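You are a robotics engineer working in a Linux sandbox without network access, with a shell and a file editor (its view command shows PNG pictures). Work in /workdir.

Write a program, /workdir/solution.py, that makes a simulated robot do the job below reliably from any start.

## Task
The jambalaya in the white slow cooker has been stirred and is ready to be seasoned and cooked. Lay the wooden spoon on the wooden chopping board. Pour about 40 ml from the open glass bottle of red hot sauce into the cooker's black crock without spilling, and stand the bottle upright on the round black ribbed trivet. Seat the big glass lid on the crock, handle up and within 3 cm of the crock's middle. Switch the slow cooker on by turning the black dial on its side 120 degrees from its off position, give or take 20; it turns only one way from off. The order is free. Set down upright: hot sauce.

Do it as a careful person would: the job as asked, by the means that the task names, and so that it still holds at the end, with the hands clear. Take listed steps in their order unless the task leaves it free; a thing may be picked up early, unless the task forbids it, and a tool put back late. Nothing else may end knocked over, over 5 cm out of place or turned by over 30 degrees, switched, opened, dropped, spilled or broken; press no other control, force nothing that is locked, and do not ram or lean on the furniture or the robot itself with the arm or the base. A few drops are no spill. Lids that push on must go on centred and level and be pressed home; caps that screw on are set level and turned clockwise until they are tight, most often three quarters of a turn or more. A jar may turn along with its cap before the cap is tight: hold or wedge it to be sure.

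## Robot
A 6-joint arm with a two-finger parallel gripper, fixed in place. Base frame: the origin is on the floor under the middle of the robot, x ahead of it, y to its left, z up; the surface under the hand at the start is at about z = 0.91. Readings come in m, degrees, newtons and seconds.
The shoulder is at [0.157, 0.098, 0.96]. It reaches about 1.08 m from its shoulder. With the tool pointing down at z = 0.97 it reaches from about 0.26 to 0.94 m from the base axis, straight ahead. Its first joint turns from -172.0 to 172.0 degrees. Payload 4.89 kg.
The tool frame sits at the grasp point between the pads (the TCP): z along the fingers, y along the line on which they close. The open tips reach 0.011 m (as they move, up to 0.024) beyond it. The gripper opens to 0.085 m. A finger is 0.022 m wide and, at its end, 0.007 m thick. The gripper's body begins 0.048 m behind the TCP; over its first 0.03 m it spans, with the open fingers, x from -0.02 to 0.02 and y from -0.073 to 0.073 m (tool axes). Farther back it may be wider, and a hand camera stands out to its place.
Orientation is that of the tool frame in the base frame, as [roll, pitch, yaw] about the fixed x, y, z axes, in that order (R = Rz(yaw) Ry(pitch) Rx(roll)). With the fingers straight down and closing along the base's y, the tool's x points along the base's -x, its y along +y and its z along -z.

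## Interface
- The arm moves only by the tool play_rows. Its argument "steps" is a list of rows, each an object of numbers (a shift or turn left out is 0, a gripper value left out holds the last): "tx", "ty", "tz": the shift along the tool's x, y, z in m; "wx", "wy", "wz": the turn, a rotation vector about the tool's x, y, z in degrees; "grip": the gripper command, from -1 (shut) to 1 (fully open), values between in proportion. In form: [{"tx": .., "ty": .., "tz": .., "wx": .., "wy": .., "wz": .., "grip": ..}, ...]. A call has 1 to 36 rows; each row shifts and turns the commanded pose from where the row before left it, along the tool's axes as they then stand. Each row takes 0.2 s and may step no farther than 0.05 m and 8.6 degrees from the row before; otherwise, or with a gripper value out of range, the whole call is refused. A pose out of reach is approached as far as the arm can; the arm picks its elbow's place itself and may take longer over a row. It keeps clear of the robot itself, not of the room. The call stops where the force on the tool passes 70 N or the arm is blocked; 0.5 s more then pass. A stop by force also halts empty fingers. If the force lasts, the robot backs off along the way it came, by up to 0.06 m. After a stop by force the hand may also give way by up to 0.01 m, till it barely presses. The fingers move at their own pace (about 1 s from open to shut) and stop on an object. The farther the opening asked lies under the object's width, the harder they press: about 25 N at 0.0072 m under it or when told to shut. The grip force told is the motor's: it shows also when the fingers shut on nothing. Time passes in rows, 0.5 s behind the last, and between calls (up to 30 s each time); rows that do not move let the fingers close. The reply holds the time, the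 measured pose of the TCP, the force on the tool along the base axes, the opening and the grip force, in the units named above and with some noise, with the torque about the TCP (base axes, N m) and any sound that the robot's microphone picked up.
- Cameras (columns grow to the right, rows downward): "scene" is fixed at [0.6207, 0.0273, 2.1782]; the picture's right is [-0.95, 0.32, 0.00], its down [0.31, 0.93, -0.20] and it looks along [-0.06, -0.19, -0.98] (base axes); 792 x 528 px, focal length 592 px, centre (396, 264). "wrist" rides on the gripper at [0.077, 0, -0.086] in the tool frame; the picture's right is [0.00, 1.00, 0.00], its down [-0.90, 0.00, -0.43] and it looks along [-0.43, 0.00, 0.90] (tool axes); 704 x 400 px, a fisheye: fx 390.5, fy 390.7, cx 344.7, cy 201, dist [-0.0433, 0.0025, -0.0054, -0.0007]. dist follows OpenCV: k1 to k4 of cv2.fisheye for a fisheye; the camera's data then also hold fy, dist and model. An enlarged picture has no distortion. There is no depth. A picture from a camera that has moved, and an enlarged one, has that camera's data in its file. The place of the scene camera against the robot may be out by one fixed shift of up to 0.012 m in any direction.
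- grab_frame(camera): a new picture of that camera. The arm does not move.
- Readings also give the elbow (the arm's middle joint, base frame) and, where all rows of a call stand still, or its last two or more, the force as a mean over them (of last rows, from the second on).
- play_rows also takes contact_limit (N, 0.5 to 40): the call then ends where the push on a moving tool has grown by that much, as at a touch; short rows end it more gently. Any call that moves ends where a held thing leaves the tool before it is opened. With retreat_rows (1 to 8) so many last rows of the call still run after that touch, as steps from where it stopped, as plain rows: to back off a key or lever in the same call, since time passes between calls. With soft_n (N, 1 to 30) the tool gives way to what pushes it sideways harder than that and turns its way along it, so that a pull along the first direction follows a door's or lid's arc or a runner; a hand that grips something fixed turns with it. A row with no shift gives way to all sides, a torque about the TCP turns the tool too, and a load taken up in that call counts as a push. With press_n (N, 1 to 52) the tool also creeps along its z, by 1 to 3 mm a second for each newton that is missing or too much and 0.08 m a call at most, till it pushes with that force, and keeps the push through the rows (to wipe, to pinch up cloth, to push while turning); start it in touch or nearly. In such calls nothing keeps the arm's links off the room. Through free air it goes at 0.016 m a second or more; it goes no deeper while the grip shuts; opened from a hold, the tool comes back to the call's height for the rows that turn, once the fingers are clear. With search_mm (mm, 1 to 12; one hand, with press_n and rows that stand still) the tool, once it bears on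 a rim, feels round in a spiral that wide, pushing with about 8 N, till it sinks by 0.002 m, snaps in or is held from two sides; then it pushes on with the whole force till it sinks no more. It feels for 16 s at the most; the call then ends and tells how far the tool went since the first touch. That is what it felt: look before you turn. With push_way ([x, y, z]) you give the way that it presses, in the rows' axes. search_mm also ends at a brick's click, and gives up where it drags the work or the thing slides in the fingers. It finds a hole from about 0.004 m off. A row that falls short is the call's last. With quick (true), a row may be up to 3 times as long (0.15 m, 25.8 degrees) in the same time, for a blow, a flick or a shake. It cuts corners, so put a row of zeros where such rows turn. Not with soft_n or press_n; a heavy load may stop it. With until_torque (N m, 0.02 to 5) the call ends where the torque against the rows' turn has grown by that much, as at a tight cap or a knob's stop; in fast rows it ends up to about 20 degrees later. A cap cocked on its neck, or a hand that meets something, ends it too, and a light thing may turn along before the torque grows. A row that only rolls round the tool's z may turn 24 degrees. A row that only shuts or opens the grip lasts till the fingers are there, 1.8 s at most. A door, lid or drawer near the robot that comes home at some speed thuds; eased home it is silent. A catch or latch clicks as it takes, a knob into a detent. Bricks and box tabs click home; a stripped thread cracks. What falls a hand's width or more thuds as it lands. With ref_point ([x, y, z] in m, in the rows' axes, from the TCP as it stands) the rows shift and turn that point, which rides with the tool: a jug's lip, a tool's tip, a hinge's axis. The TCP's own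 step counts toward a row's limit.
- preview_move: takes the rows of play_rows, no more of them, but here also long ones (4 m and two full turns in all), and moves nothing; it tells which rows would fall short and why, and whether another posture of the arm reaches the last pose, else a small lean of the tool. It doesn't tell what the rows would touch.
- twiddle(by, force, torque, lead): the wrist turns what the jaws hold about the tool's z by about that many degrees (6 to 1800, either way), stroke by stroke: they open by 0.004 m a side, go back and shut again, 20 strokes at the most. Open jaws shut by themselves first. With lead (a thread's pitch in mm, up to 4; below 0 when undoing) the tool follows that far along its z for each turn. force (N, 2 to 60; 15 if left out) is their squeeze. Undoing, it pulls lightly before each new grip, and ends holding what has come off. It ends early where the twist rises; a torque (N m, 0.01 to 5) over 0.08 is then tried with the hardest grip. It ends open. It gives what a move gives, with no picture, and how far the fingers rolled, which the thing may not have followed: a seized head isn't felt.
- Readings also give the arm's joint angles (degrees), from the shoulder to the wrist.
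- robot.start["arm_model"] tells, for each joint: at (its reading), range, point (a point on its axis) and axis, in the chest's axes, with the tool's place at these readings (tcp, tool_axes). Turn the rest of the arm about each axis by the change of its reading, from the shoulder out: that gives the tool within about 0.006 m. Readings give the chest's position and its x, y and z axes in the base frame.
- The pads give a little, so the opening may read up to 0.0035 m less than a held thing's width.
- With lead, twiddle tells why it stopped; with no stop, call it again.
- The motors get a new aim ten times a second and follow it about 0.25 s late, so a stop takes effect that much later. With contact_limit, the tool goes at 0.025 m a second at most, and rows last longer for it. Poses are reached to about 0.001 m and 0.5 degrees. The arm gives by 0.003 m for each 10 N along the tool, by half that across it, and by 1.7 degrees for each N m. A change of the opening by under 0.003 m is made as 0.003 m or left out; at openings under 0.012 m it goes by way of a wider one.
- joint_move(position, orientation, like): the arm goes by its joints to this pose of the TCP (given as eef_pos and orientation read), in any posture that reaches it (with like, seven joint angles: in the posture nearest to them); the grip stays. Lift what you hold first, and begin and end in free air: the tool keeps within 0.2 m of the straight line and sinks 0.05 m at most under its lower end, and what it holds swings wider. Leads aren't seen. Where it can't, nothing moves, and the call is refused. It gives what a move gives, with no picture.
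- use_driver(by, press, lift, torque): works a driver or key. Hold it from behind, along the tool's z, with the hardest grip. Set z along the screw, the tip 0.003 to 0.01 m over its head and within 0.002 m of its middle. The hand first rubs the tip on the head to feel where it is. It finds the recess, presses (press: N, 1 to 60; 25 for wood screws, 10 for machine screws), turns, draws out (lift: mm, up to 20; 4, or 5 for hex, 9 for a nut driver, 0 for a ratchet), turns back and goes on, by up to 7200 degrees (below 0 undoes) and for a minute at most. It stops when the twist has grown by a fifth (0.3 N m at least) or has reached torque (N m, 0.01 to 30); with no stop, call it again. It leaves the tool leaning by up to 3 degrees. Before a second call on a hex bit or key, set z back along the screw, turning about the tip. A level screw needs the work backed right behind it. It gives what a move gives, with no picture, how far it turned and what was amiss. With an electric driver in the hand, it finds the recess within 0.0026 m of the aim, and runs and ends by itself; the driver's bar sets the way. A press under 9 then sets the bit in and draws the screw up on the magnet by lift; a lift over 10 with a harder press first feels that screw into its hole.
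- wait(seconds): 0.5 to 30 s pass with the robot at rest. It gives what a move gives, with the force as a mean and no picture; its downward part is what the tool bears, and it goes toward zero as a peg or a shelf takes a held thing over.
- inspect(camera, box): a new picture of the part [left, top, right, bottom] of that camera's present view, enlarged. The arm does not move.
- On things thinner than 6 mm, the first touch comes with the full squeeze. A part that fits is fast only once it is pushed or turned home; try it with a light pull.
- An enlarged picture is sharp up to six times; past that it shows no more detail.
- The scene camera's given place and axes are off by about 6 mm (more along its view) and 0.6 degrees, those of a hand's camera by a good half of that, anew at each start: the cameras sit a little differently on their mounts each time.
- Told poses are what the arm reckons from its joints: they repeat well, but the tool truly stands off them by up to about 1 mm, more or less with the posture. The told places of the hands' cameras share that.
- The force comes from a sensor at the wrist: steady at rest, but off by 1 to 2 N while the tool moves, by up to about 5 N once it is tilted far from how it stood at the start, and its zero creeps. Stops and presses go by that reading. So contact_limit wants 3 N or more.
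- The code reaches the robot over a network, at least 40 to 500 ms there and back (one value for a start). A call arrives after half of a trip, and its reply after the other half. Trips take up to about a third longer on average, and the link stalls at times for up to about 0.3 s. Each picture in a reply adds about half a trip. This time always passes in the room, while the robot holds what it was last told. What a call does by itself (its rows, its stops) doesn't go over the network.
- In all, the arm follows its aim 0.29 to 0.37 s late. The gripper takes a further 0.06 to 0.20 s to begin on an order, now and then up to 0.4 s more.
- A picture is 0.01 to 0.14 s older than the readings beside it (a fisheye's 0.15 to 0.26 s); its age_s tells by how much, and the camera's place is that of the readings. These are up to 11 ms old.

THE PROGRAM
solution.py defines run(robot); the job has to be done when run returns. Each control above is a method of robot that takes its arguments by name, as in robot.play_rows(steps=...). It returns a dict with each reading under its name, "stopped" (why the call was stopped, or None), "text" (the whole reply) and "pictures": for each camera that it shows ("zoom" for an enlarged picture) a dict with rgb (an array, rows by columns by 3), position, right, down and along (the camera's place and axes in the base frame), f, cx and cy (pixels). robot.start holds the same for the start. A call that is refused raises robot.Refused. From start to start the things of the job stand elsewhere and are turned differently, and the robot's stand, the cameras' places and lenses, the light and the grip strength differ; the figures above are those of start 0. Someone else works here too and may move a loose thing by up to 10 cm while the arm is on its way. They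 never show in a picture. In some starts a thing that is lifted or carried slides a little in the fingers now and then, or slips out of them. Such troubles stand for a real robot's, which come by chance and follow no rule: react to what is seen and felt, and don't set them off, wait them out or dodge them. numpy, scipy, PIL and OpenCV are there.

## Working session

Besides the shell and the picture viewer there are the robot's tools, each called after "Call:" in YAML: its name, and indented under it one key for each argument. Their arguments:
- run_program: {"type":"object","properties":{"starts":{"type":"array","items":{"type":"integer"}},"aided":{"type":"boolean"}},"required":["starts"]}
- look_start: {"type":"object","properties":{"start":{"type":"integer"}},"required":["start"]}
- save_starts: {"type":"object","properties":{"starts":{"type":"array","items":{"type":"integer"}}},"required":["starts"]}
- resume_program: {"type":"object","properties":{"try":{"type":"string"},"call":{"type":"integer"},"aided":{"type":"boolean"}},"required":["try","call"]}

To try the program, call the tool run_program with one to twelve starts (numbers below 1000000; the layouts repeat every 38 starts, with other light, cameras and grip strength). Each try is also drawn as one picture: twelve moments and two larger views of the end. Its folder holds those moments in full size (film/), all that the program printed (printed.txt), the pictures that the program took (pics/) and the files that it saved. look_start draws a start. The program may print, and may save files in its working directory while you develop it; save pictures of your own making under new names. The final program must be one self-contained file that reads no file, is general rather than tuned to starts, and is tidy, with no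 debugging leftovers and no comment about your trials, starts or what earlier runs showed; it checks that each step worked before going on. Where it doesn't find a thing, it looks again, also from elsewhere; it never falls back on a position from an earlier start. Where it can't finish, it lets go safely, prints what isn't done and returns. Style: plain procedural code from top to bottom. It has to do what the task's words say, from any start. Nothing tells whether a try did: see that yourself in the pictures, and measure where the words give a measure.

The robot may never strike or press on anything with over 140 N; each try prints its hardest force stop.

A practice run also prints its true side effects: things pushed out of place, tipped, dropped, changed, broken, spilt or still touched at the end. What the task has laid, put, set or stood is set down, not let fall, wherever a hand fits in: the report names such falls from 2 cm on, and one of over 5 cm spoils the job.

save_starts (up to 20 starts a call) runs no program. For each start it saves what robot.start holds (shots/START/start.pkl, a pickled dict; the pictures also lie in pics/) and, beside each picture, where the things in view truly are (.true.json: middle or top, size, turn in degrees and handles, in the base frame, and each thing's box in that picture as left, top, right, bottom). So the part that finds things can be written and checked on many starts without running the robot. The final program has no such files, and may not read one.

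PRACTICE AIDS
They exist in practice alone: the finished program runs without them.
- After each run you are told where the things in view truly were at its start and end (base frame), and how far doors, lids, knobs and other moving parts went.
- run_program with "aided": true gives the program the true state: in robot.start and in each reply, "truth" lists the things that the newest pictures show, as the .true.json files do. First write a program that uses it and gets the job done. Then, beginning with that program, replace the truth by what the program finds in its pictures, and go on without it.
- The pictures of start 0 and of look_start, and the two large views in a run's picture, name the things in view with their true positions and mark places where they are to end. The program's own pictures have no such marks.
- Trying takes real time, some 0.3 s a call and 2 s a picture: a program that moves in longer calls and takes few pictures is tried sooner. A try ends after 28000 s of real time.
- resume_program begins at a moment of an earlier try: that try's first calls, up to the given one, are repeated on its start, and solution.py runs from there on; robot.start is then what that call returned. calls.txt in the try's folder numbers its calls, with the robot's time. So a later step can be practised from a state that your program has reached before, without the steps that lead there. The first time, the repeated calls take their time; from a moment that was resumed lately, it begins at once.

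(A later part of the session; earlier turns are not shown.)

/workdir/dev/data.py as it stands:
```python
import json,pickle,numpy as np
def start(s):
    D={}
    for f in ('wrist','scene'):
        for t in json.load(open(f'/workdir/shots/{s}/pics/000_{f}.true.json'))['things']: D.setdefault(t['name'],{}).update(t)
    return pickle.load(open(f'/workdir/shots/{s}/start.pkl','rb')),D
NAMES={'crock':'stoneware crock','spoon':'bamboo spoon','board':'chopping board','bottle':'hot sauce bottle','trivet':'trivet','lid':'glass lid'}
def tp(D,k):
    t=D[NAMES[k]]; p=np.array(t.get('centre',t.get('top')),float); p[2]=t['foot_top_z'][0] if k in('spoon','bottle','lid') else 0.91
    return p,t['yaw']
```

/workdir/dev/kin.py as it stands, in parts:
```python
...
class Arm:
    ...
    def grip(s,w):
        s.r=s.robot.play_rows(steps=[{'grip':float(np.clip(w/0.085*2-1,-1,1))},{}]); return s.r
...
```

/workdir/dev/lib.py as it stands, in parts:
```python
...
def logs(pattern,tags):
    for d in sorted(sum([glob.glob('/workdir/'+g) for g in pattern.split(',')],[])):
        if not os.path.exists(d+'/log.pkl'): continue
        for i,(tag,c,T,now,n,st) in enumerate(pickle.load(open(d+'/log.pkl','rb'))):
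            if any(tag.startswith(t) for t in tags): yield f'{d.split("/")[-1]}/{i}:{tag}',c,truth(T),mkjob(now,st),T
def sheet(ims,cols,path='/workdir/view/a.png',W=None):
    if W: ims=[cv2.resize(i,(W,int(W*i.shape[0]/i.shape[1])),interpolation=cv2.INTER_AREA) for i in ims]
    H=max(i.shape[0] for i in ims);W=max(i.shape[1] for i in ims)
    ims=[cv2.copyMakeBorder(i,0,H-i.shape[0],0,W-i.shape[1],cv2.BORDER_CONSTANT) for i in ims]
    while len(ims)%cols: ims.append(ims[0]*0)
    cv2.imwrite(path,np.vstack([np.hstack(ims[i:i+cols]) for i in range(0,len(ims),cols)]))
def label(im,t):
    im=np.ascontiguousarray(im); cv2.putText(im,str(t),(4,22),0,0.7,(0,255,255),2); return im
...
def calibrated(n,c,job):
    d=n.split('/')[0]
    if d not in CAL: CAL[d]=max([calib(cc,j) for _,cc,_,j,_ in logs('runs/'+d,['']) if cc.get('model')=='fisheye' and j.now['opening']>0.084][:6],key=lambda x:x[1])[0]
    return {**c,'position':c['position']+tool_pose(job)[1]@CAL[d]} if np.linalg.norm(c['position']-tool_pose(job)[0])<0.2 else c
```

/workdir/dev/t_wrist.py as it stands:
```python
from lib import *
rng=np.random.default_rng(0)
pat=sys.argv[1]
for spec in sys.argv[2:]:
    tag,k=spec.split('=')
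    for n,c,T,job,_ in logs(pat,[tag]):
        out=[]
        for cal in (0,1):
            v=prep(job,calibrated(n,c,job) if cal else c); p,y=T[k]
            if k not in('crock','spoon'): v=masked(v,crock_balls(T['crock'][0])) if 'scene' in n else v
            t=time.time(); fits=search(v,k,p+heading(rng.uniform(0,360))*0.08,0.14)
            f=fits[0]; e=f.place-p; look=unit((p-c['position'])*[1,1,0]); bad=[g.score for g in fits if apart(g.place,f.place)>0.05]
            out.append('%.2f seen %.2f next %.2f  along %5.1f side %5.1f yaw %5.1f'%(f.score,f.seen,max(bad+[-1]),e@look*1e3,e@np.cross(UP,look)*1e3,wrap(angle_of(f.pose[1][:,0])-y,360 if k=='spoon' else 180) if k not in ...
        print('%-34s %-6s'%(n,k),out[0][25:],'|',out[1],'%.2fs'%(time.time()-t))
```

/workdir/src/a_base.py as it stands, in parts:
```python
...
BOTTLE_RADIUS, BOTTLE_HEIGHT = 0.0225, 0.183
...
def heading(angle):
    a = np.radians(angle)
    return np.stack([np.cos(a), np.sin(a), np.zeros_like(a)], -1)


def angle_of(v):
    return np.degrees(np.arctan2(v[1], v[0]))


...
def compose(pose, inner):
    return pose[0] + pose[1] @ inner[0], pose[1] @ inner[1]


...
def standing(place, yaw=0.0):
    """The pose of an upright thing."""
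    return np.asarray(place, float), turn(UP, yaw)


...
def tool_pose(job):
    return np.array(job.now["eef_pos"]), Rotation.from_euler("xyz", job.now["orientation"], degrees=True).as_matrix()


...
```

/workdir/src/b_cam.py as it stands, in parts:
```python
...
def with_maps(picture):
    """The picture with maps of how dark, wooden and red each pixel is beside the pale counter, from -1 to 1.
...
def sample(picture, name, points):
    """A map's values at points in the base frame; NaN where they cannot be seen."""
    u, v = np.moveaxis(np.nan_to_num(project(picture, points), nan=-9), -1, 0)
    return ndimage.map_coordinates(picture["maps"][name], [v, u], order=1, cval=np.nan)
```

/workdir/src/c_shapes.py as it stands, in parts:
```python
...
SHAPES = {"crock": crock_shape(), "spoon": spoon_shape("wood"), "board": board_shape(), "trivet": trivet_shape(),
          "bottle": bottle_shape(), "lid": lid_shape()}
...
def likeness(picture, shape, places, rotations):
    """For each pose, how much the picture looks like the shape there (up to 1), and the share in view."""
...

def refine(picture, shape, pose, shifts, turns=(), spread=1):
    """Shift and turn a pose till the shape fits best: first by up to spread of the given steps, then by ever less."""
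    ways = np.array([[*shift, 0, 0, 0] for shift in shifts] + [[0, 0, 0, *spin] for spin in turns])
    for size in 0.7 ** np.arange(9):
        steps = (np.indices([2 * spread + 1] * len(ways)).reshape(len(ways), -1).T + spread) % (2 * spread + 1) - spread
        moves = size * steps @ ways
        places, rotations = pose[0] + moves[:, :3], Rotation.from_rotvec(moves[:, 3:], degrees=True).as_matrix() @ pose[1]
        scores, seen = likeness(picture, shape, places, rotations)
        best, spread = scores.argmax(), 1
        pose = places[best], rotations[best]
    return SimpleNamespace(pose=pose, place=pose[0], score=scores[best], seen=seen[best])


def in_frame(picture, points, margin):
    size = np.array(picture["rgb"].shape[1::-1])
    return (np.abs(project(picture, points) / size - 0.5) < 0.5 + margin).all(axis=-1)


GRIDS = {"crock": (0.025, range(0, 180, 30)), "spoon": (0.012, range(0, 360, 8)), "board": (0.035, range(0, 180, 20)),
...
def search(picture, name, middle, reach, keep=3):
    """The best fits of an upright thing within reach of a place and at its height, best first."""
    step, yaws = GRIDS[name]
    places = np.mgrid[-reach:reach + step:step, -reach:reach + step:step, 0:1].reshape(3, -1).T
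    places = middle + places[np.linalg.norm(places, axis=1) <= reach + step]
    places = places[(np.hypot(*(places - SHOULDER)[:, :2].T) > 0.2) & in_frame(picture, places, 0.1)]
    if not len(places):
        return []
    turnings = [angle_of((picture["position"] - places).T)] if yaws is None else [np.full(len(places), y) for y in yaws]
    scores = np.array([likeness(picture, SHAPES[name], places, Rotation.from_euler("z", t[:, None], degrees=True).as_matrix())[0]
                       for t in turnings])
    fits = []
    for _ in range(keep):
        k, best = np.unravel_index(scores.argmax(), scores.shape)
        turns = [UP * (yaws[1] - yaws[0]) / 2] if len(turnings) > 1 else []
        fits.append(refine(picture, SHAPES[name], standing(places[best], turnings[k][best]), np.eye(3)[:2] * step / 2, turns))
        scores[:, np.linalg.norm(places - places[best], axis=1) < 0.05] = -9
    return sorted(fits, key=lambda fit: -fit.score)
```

View /workdir/view/a.png

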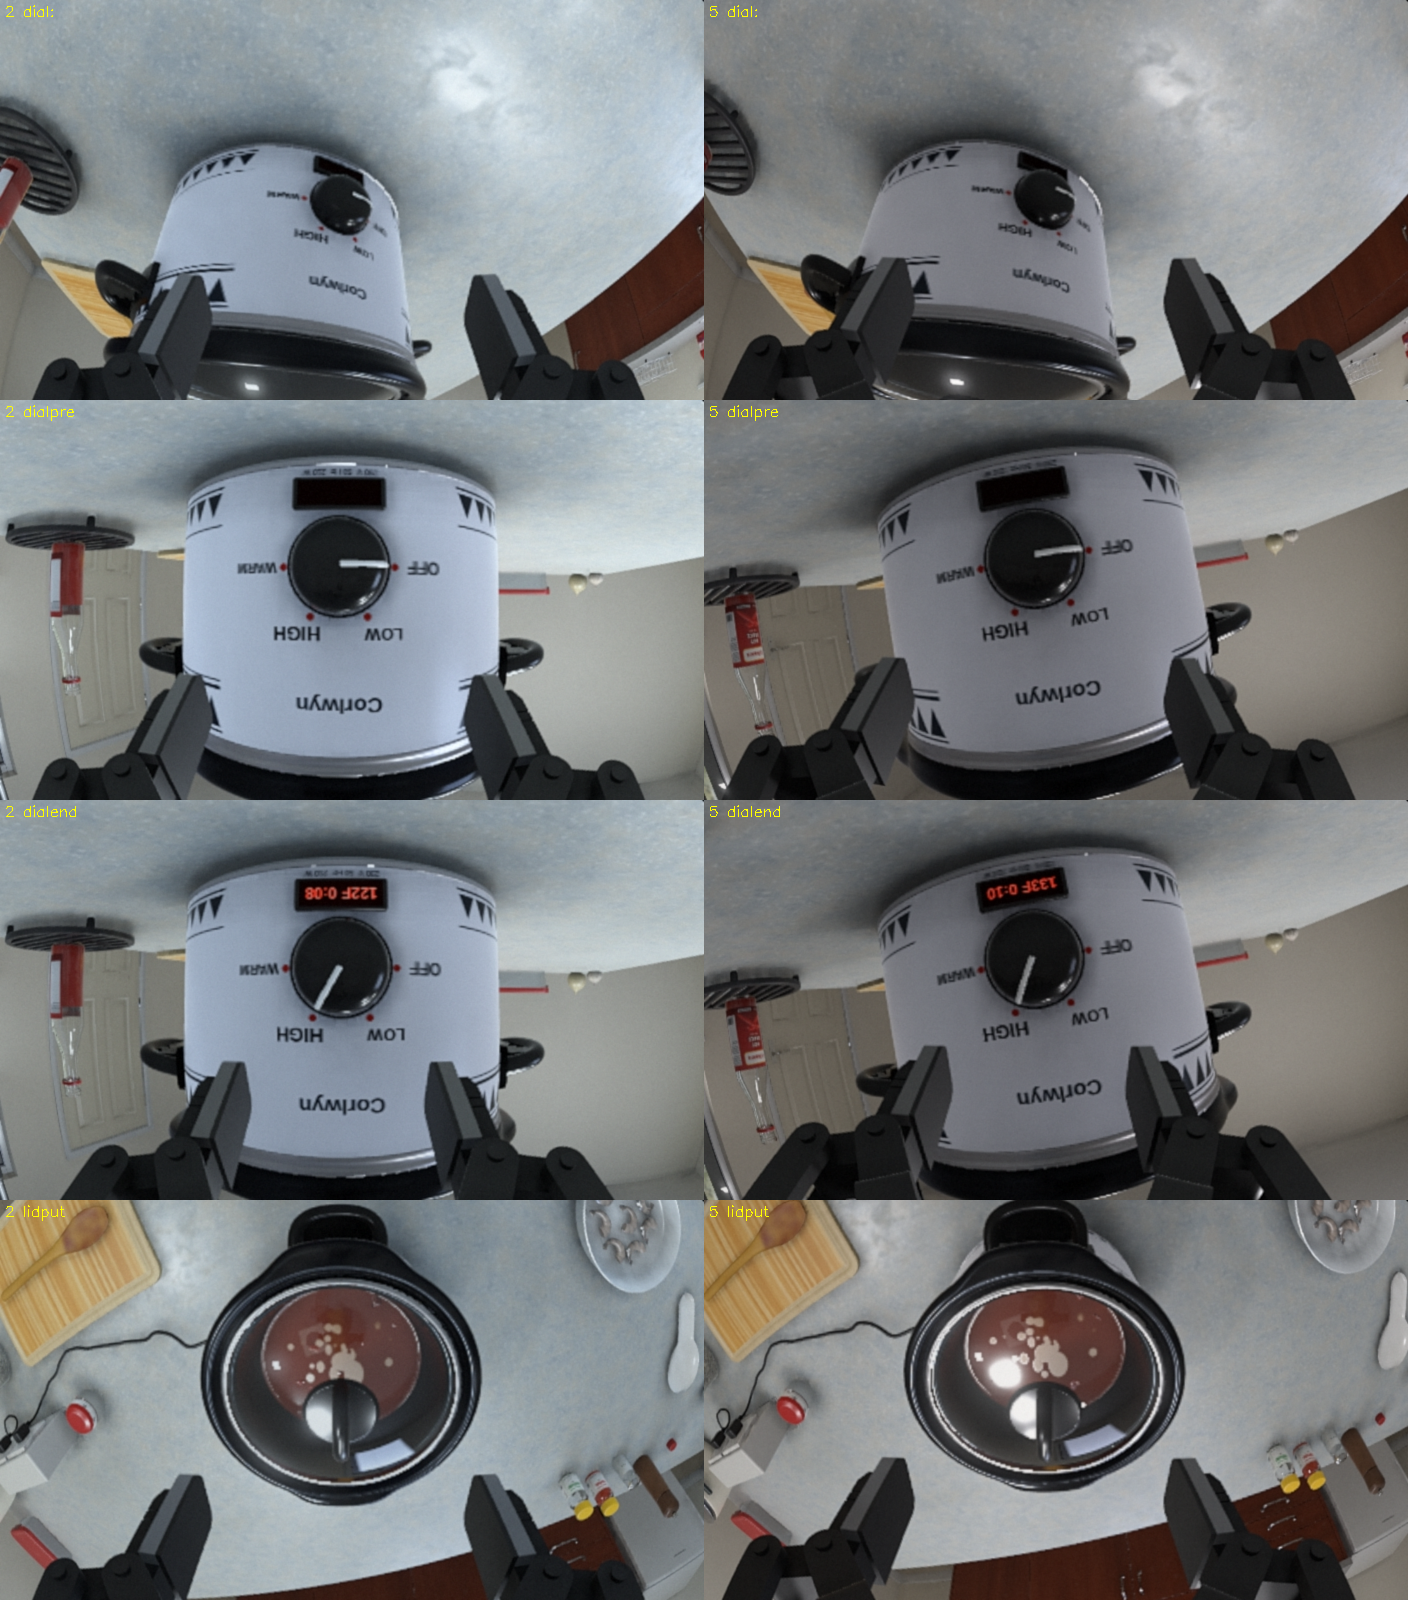

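```bash
cd /workdir && python - <<'E'
import sys; sys.path.insert(0,'dev')
from lib import *
ims=[]
for d in ['runs/014_start2','runs/014_start5','runs/014_start22','runs/013_start0']:
    L=[x for x in logs(d,['z'])]
    print(d,[x[0].split(':')[1] for x in L])
    for n,c,T,job,_ in L:
        if n.split(':')[1] in('z72','z78','z86','z75'):
            ims.append(label(c['rgb'][480:,170:570,::-1].copy(),n[9:]))
sheet(ims,4)
E
```

```text
runs/014_start2 ['z0', 'z60', 'z72', 'z78', 'z82', 'z86', 'z75', 'z0']
runs/014_start5 ['z0', 'z60', 'z72', 'z78', 'z82', 'z86', 'z75', 'z0']
runs/014_start22 ['z0', 'z60', 'z72', 'z78', 'z82', 'z86', 'z75', 'z0']Traceback (most recent call last):
  File "<stdin>", line 5, in <module>
  File "/workdir/dev/lib.py", line 24, in logs
    for i,(tag,c,T,now,n,st) in enumerate(pickle.load(open(d+'/log.pkl','rb'))):
          ^^^^^^^^^^^^^^^^^^
ValueError: not enough values to unpack (expected 6, got 4)
```

View /workdir/view/a.png

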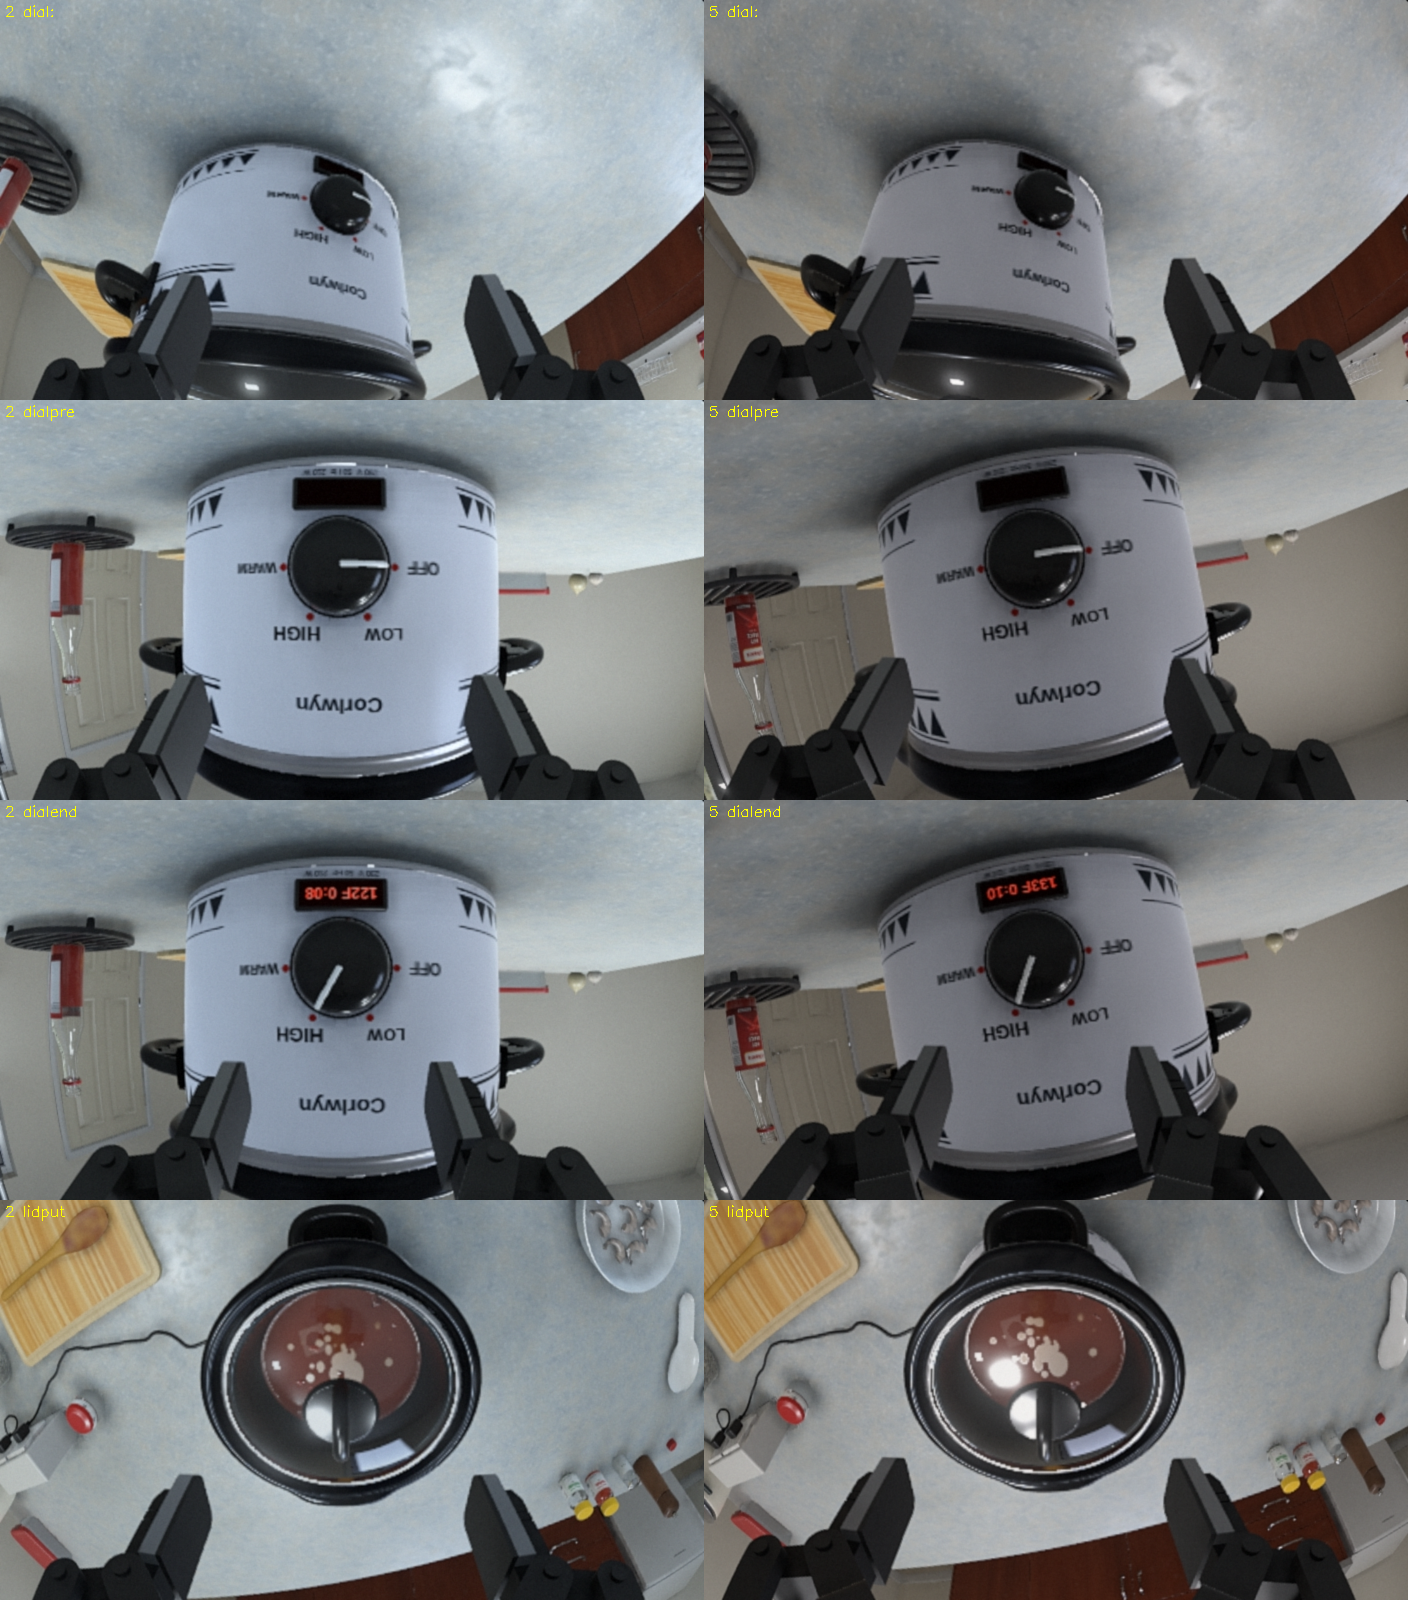

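```bash
cd /workdir && python - <<'E'
import sys; sys.path.insert(0,'dev')
from lib import *
ims=[]
for d in ['runs/014_start2','runs/014_start5','runs/014_start22']:
    L=[x for x in logs(d,['z'])]
    for n,c,T,job,_ in L:
        if n.split(':')[1] in('z72','z78','z86','z75'):
            ims.append(label(c['rgb'][400:,170:570,::-1].copy(),n[9:]))
sheet(ims,4)
E
```

```text
(no output)
```

View /workdir/view/a.png

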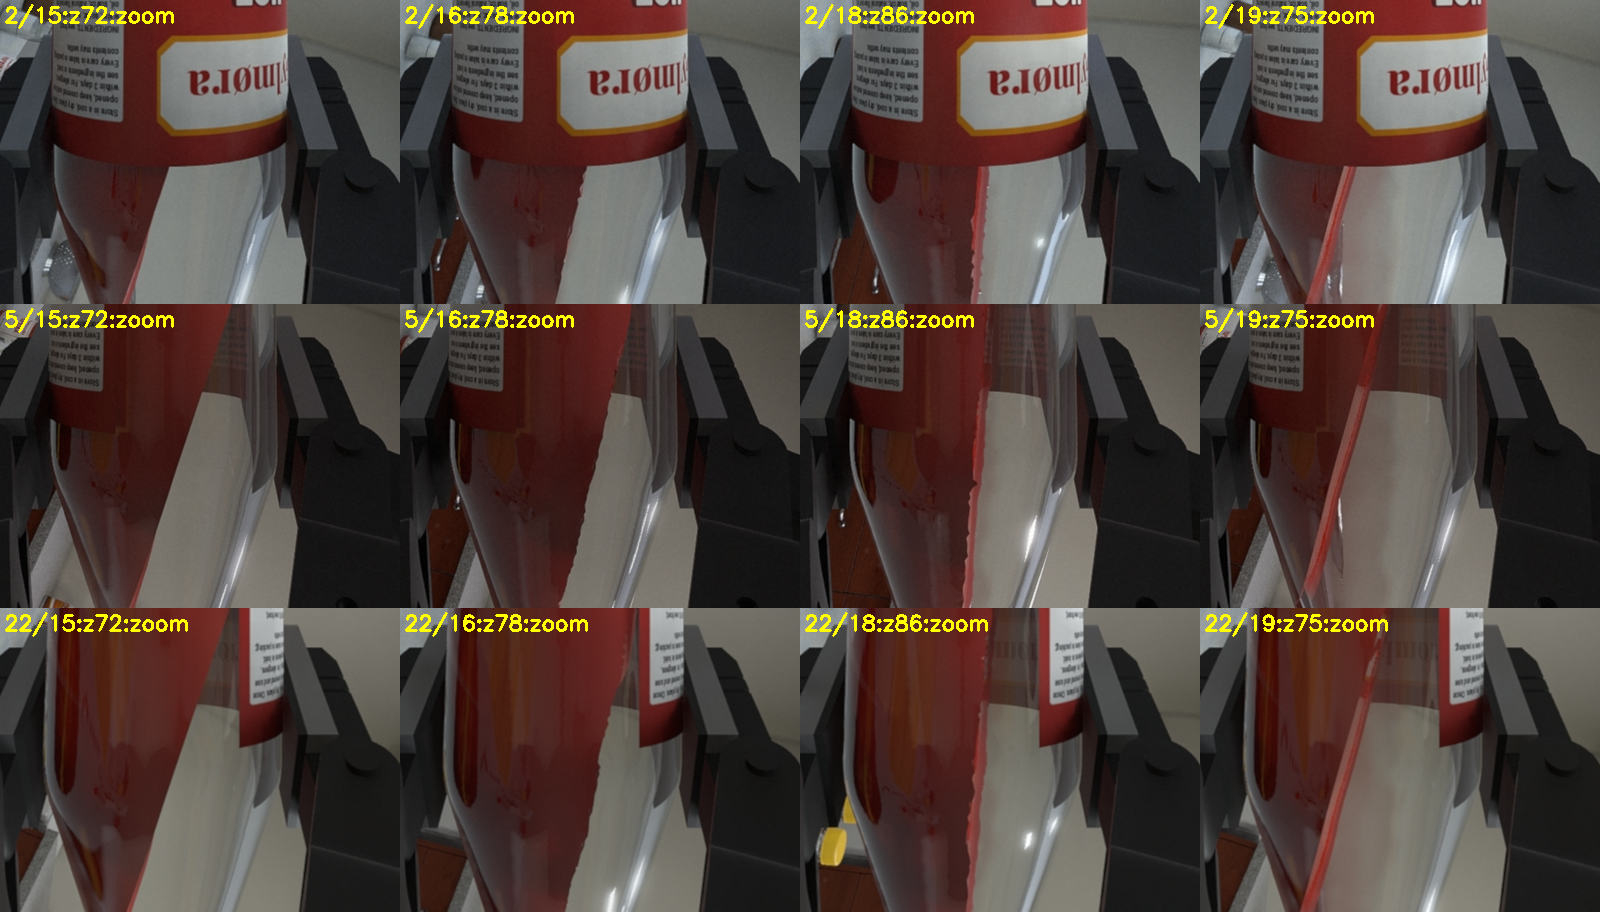

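```bash
cd /workdir && cat > dev/t_vol.py <<'E'
from lib import *
BOTTLE_BORE = np.array([[0.004, 0.0205], [0.097, 0.0205], [0.133, 0.008], [0.183, 0.008]])
def volume(tilt, level):
    h = np.linspace(0.004, BOTTLE_HEIGHT, 360)
    r, t = np.interp(h, *BOTTLE_BORE.T), np.radians(tilt)
    y = np.clip((level - h * np.cos(t)) / np.sin(t) / r, -1, 1)
    return (r * r * (np.pi - np.arccos(y) + y * np.sqrt(1 - y * y))).mean() * (h[-1] - h[0]) * 1e6
def capacity(tilt):
    t=np.radians(tilt); return volume(tilt,(BOTTLE_BORE@[np.cos(t),-np.sin(t)])[2:].max())
def sauce_seen(picture,bottle,hs):
    eye=bottle[1].T@(picture['position']-bottle[0])
    wall=np.vstack([arc(np.interp(h,*BOTTLE_BORE.T),h,150,angle_of(eye),120) for h in hs])
    rays=wall[:,None]+(wall-eye)[:,None]*np.linspace(0,0.5,100)[:,None]
    inside=np.hypot(rays[...,0],rays[...,1])<=np.interp(rays[...,2],*BOTTLE_BORE.T)+1e-6
    lowest=np.where(inside,rays@bottle[1][2],9).min(axis=1)
    order=lowest.argsort()
    red=np.nan_to_num(sample(picture,'red',bottle[0]+wall[order]@bottle[1].T))
    k=np.cumsum(red).argmax()
    tilt=np.degrees(np.arccos(bottle[1][2,2]))
    return volume(tilt,lowest[order][k]),tilt,red[:k].mean(),red[k:].mean()
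if __name__=='__main__':
  for d in ['runs/014_start2','runs/014_start5','runs/014_start22']:
    for n,c,T,job,TT in logs(d,['z']):
        if 'z0' in n: continue
        b=compose(tool_pose(job),job.grip)
        v=with_maps(calibrated(n,c,job)); v0=with_maps(c)
        r=[sauce_seen(v,b,np.linspace(h,h+0.004,3)) for h in (0.09,0.095,0.1,0.105,0.11)]
        print('%-28s'%n,'tilt %.1f cap %.0f'%(r[0][1],capacity(r[0][1])),np.round([x[0] for x in r],1),np.round(r[0][2:],2),'uncal %.1f'%sauce_seen(v0,b,np.linspace(0.09,0.1,5))[0], (job.grip[0]*1e3).round(1))
E
cd dev && python t_vol.py
```

```text
014_start2/14:z60:zoom       tilt 59.8 cap 154 [111.3 110.9 110.7 111.5 111.7] [ 0.95 -0.35] uncal 110.7 [77.1  0.3 44.2]
014_start2/15:z72:zoom       tilt 72.0 cap 152 [112.6 111.8 112.6 113.4 114.1] [ 0.95 -0.34] uncal 108.9 [77.1  0.3 44.2]
014_start2/16:z78:zoom       tilt 78.0 cap 140 [117.3 115.7 115.3 114.4 114.2] [ 0.99 -0.34] uncal 111.7 [77.1  0.3 44.2]
014_start2/17:z82:zoom       tilt 82.3 cap 113 [121.  118.3 118.4 119.6 119.5] [ 0.99 -0.33] uncal 112.9 [77.1  0.3 44.2]
014_start2/18:z86:zoom       tilt 86.0 cap 76 [105.2 103.2 102.4 103.2 103.4] [ 0.97 -0.32] uncal 95.5 [77.1  0.3 44.2]
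014_start2/19:z75:zoom       tilt 74.7 cap 149 [117.3  98.4  99.7 105.9 100.3] [ 0.79 -0.32] uncal 115.8 [77.1  0.3 44.2]
014_start5/14:z60:zoom       tilt 60.2 cap 154 [122.4 122.4 122.6 122.6 122.3] [ 0.93 -0.93] uncal 113.1 [75.9  0.9 44.5]
014_start5/15:z72:zoom       tilt 71.8 cap 152 [122.9 122.4 122.5 122.6 123.7] [ 0.81 -0.94] uncal 110.5 [75.9  0.9 44.5]
014_start5/16:z78:zoom       tilt 77.8 cap 141 [130.9 130.1 129.7 129.4 129.8] [ 0.84 -0.91] uncal 115.2 [75.9  0.9 44.5]
014_start5/17:z82:zoom       tilt 82.4 cap 112 [131.3 132.3 129.4 130.  131.3] [ 0.85 -0.89] uncal 110.8 [75.9  0.9 44.5]
014_start5/18:z86:zoom       tilt 85.9 cap 77 [103.  102.8 100.7 101.2 102.3] [ 0.84 -0.91] uncal 81.5 [75.9  0.9 44.5]
014_start5/19:z75:zoom       tilt 75.2 cap 148 [ 97.7  98.2  99.2 103.2 103.2] [ 0.73 -0.87] uncal 81.6 [75.9  0.9 44.5]
014_start22/14:z60:zoom      tilt 60.0 cap 154 [119.3 118.9 119.  119.2 119.5] [ 0.96 -0.73] uncal 112.5 [75.7 -0.  43.6]
014_start22/15:z72:zoom      tilt 72.2 cap 152 [121.3 120.3 120.9 121.5 122.3] [ 0.92 -0.74] uncal 110.8 [75.7 -0.  43.6]
014_start22/16:z78:zoom      tilt 78.2 cap 139 [131.  131.8 132.1 130.9 129.1] [ 0.91 -0.66] uncal 120.1 [75.7 -0.  43.6]
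014_start22/17:z82:zoom      tilt 82.0 cap 115 [129.9 132.7 132.7 131.9 131.2] [ 0.88 -0.68] uncal 117.2 [75.7 -0.  43.6]
014_start22/18:z86:zoom      tilt 85.9 cap 77 [108.1 107.3 108.8 107.4 107.8] [ 0.91 -0.7 ] uncal 88.9 [75.7 -0.  43.6]
014_start22/19:z75:zoom      tilt 75.2 cap 148 [101.2 101.5 103.1 103.8 104.5] [ 0.87 -0.73] uncal 88.3 [75.7 -0.  43.6]
```

```bash
cd /workdir && python - <<'E'
import re
p='src/c_shapes.py'; s=open(p).read()
old=s[s.index('def refine('):s.index('def in_frame(')]
new='''def refine(picture, shape, pose, shifts, turns=(), spread=1):
    """Shift and turn a pose till the shape fits best: first by up to spread of the given steps, then by ever less."""
    ways = np.array([[*shift, 0, 0, 0] for shift in shifts] + [[0, 0, 0, *spin] for spin in turns])
    size = 1.0
    for _ in range(25):
        steps = (np.indices([2 * spread + 1] * len(ways)).reshape(len(ways), -1).T + spread) % (2 * spread + 1) - spread
        moves = size * steps @ ways
        places, rotations = pose[0] + moves[:, :3], Rotation.from_rotvec(moves[:, 3:], degrees=True).as_matrix() @ pose[1]
        scores, seen = likeness(picture, shape, places, rotations)
        best, spread = scores.argmax(), 1
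        pose = places[best], rotations[best]
        size *= 0.5 if best == 0 else 0.9
        if size < 0.05:
            break
    return SimpleNamespace(pose=pose, place=pose[0], score=scores[best], seen=seen[best])


'''
s=s.replace(old,new)
s=s.replace("""        fits.append(refine(picture, SHAPES[name], standing(places[best], turnings[k][best]), np.eye(3)[:2] * step / 2, turns))""",
"""        shifts = step / 2 * heading(angle_of(places[best] - picture["position"]) + np.array([0, 90]))
        fits.append(refine(picture, SHAPES[name], standing(places[best], turnings[k][best]), shifts, turns))""")
open(p,'w').write(s)
E
cd dev && python t_wrist.py 'runs/014*' crock=crock crock=spoon spoonpre=spoon bottlefar=bottle bottlepre=bottle trivet:w=trivet lid:=lid lidpre=lid lidput=crock
cat > t_vol2.py <<'E'
from t_vol import *
import matplotlib; 
E
python -c "import matplotlib" 
```

```text
014_start1/2:crock:wrist           crock    along  -2.8 side  -3.1 yaw  -5.0 | 0.69 seen 0.93 next -1.00  along   0.8 side  -0.1 yaw  -0.4 0.05s
014_start2/2:crock:wrist           crock    along   2.6 side  -4.4 yaw  -0.9 | 0.71 seen 0.93 next -1.00  along  -1.9 side  -1.5 yaw  -0.3 0.08s
014_start22/2:crock:wrist          crock    along  -1.8 side  -4.9 yaw  -8.5 | 0.72 seen 0.94 next -1.00  along  -1.1 side  -0.7 yaw  -8.9 0.05s
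014_start5/2:crock:wrist           crock    along   0.5 side  -2.9 yaw  -1.6 | 0.67 seen 0.90 next -1.00  along   3.8 side  -1.7 yaw -11.7 0.07s
014_start1/2:crock:wrist           spoon   along   5.8 side  -3.2 yaw  -0.1 | 0.85 seen 1.00 next 0.46  along   5.6 side  -0.3 yaw  -0.1 0.38s
014_start2/2:crock:wrist           spoon   along   3.1 side  -3.8 yaw  -0.1 | 0.84 seen 1.00 next 0.43  along   0.6 side  -1.3 yaw  -0.4 0.41s
014_start22/2:crock:wrist          spoon   along  -0.1 side  -4.8 yaw  -0.3 | 0.89 seen 1.00 next 0.46  along   1.4 side  -1.1 yaw  -0.4 0.40s
014_start5/2:crock:wrist           spoon   along   2.6 side  -3.5 yaw  -0.0 | 0.86 seen 1.00 next 0.47  along   8.4 side   0.9 yaw  -0.3 0.42s
014_start1/3:spoonpre:wrist        spoon   along   9.8 side  -2.2 yaw  -0.3 | 0.80 seen 0.79 next 0.55  along   5.9 side  -0.1 yaw  -0.0 0.44s
014_start2/3:spoonpre:wrist        spoon   along  -4.9 side  -2.9 yaw  -0.0 | 0.78 seen 0.79 next 0.54  along   4.9 side  -1.2 yaw  -0.0 0.44s
014_start22/3:spoonpre:wrist       spoon   along  -7.8 side  -3.6 yaw  -0.0 | 0.80 seen 0.79 next 0.61  along  -3.9 side   0.0 yaw  -0.2 0.50s
014_start5/3:spoonpre:wrist        spoon   along   4.2 side  -3.2 yaw  -0.8 | 0.74 seen 0.75 next 0.52  along  -7.3 side  -0.5 yaw   0.0 0.43s
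014_start1/9:bottlefar:wrist       bottle   along   5.0 side  -3.7 yaw   0.0 | 0.77 seen 1.00 next 0.11  along   7.1 side  -1.4 yaw   0.0 0.04s
014_start2/9:bottlefar:wrist       bottle  along   7.3 side  -2.5 yaw   0.0 | 0.54 seen 1.00 next 0.15  along   1.6 side  -0.9 yaw   0.0 0.04s
014_start22/9:bottlefar:wrist      bottle  along   0.2 side  -3.2 yaw   0.0 | 0.76 seen 1.00 next 0.26  along   2.9 side   0.4 yaw   0.0 0.03s
014_start5/9:bottlefar:wrist       bottle  along   1.7 side  -4.9 yaw   0.0 | 0.63 seen 1.00 next 0.27  along   7.7 side  -1.5 yaw   0.0 0.03s
014_start1/10:bottlepre:wrist      bottle  along -11.0 side  -3.8 yaw   0.0 | 0.77 seen 1.00 next 0.26  along   4.6 side  -1.5 yaw   0.0 0.02s
014_start2/10:bottlepre:wrist      bottle  along   2.6 side  -2.3 yaw   0.0 | 0.58 seen 1.00 next 0.27  along  -3.6 side  -0.7 yaw   0.0 0.03s
014_start22/10:bottlepre:wrist     bottle  along  -4.2 side  -3.2 yaw   0.0 | 0.78 seen 1.00 next 0.41  along  -4.8 side   0.5 yaw   0.0 0.04s
014_start5/10:bottlepre:wrist      bottle  along  -2.1 side  -4.8 yaw   0.0 | 0.64 seen 1.00 next 0.48  along   3.8 side  -1.2 yaw   0.0 0.03s
014_start1/21:trivet:wrist         trivet  along   0.1 side   1.4 yaw   0.0 | 0.64 seen 0.58 next 0.17  along   6.2 side   0.9 yaw   0.0 0.01s
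014_start2/21:trivet:wrist         trivet   along   4.9 side  -1.2 yaw   0.0 | 0.64 seen 0.58 next 0.21  along   2.0 side   0.9 yaw   0.0 0.01s
014_start22/21:trivet:wrist        trivet   along   1.7 side  -0.2 yaw   0.0 | 0.61 seen 0.60 next 0.20  along   5.9 side   2.3 yaw   0.0 0.02s
014_start5/21:trivet:wrist         trivet  along   3.9 side  -3.3 yaw   0.0 | 0.59 seen 0.62 next 0.22  along   7.7 side   1.5 yaw   0.0 0.01s
014_start1/24:lid:wrist            lid     along  -1.8 side  -0.9 yaw -67.6 | 0.79 seen 1.00 next 0.30  along   0.4 side  -0.1 yaw -65.6 0.08s
014_start2/24:lid:wrist            lid     along   0.8 side  -1.4 yaw  -0.9 | 0.75 seen 1.00 next 0.20  along  -3.1 side   1.5 yaw -89.7 0.11s
014_start22/24:lid:wrist           lid     along  -0.8 side  -1.1 yaw  14.0 | 0.73 seen 1.00 next 0.19  along  -1.6 side   0.2 yaw -20.4 0.09s
014_start5/24:lid:wrist            lid     along  -1.7 side  -2.8 yaw -79.7 | 0.81 seen 1.00 next 0.18  along   1.3 side   0.9 yaw -83.9 0.09s
014_start1/25:lidpre:wrist         lid     along  -4.5 side  -0.5 yaw  -6.8 | 0.64 seen 0.93 next 0.31  along  -3.1 side   3.2 yaw -17.7 0.09s
014_start2/25:lidpre:wrist         lid     along  -0.4 side  -2.1 yaw  -2.6 | 0.65 seen 0.94 next 0.21  along  -5.0 side   0.7 yaw  -5.2 0.10s
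014_start22/25:lidpre:wrist        lid     along  -5.2 side  -5.4 yaw  -2.2 | 0.65 seen 0.94 next 0.19  along  -2.8 side  -1.6 yaw  -3.2 0.09s
014_start5/25:lidpre:wrist         lid     along  -5.6 side  -3.6 yaw  -0.3 | 0.65 seen 0.94 next 0.35  along  -0.7 side   0.5 yaw  -2.1 0.07s
014_start1/28:lidput:wrist         crock    along  -2.8 side  -3.3 yaw  -5.9 | 0.70 seen 0.97 next 0.33  along   4.4 side  -0.6 yaw   1.1 0.05s
014_start2/28:lidput:wrist         crock    along   3.5 side  -3.6 yaw   6.2 | 0.75 seen 0.99 next -1.00  along  -0.5 side  -2.6 yaw   2.6 0.05s
014_start22/28:lidput:wrist        crock    along  -0.2 side  -4.0 yaw   2.6 | 0.75 seen 0.97 next -1.00  along   1.7 side  -0.8 yaw  -2.1 0.05s
014_start5/28:lidput:wrist         crock   along   2.6 side  -3.6 yaw   6.1 | 0.70 seen 0.96 next -1.00  along   5.0 side  -0.2 yaw   6.2 0.06sTraceback (most recent call last):
  File "<string>", line 1, in <module>
    import matplotlib
ModuleNotFoundError: No module named 'matplotlib'
```

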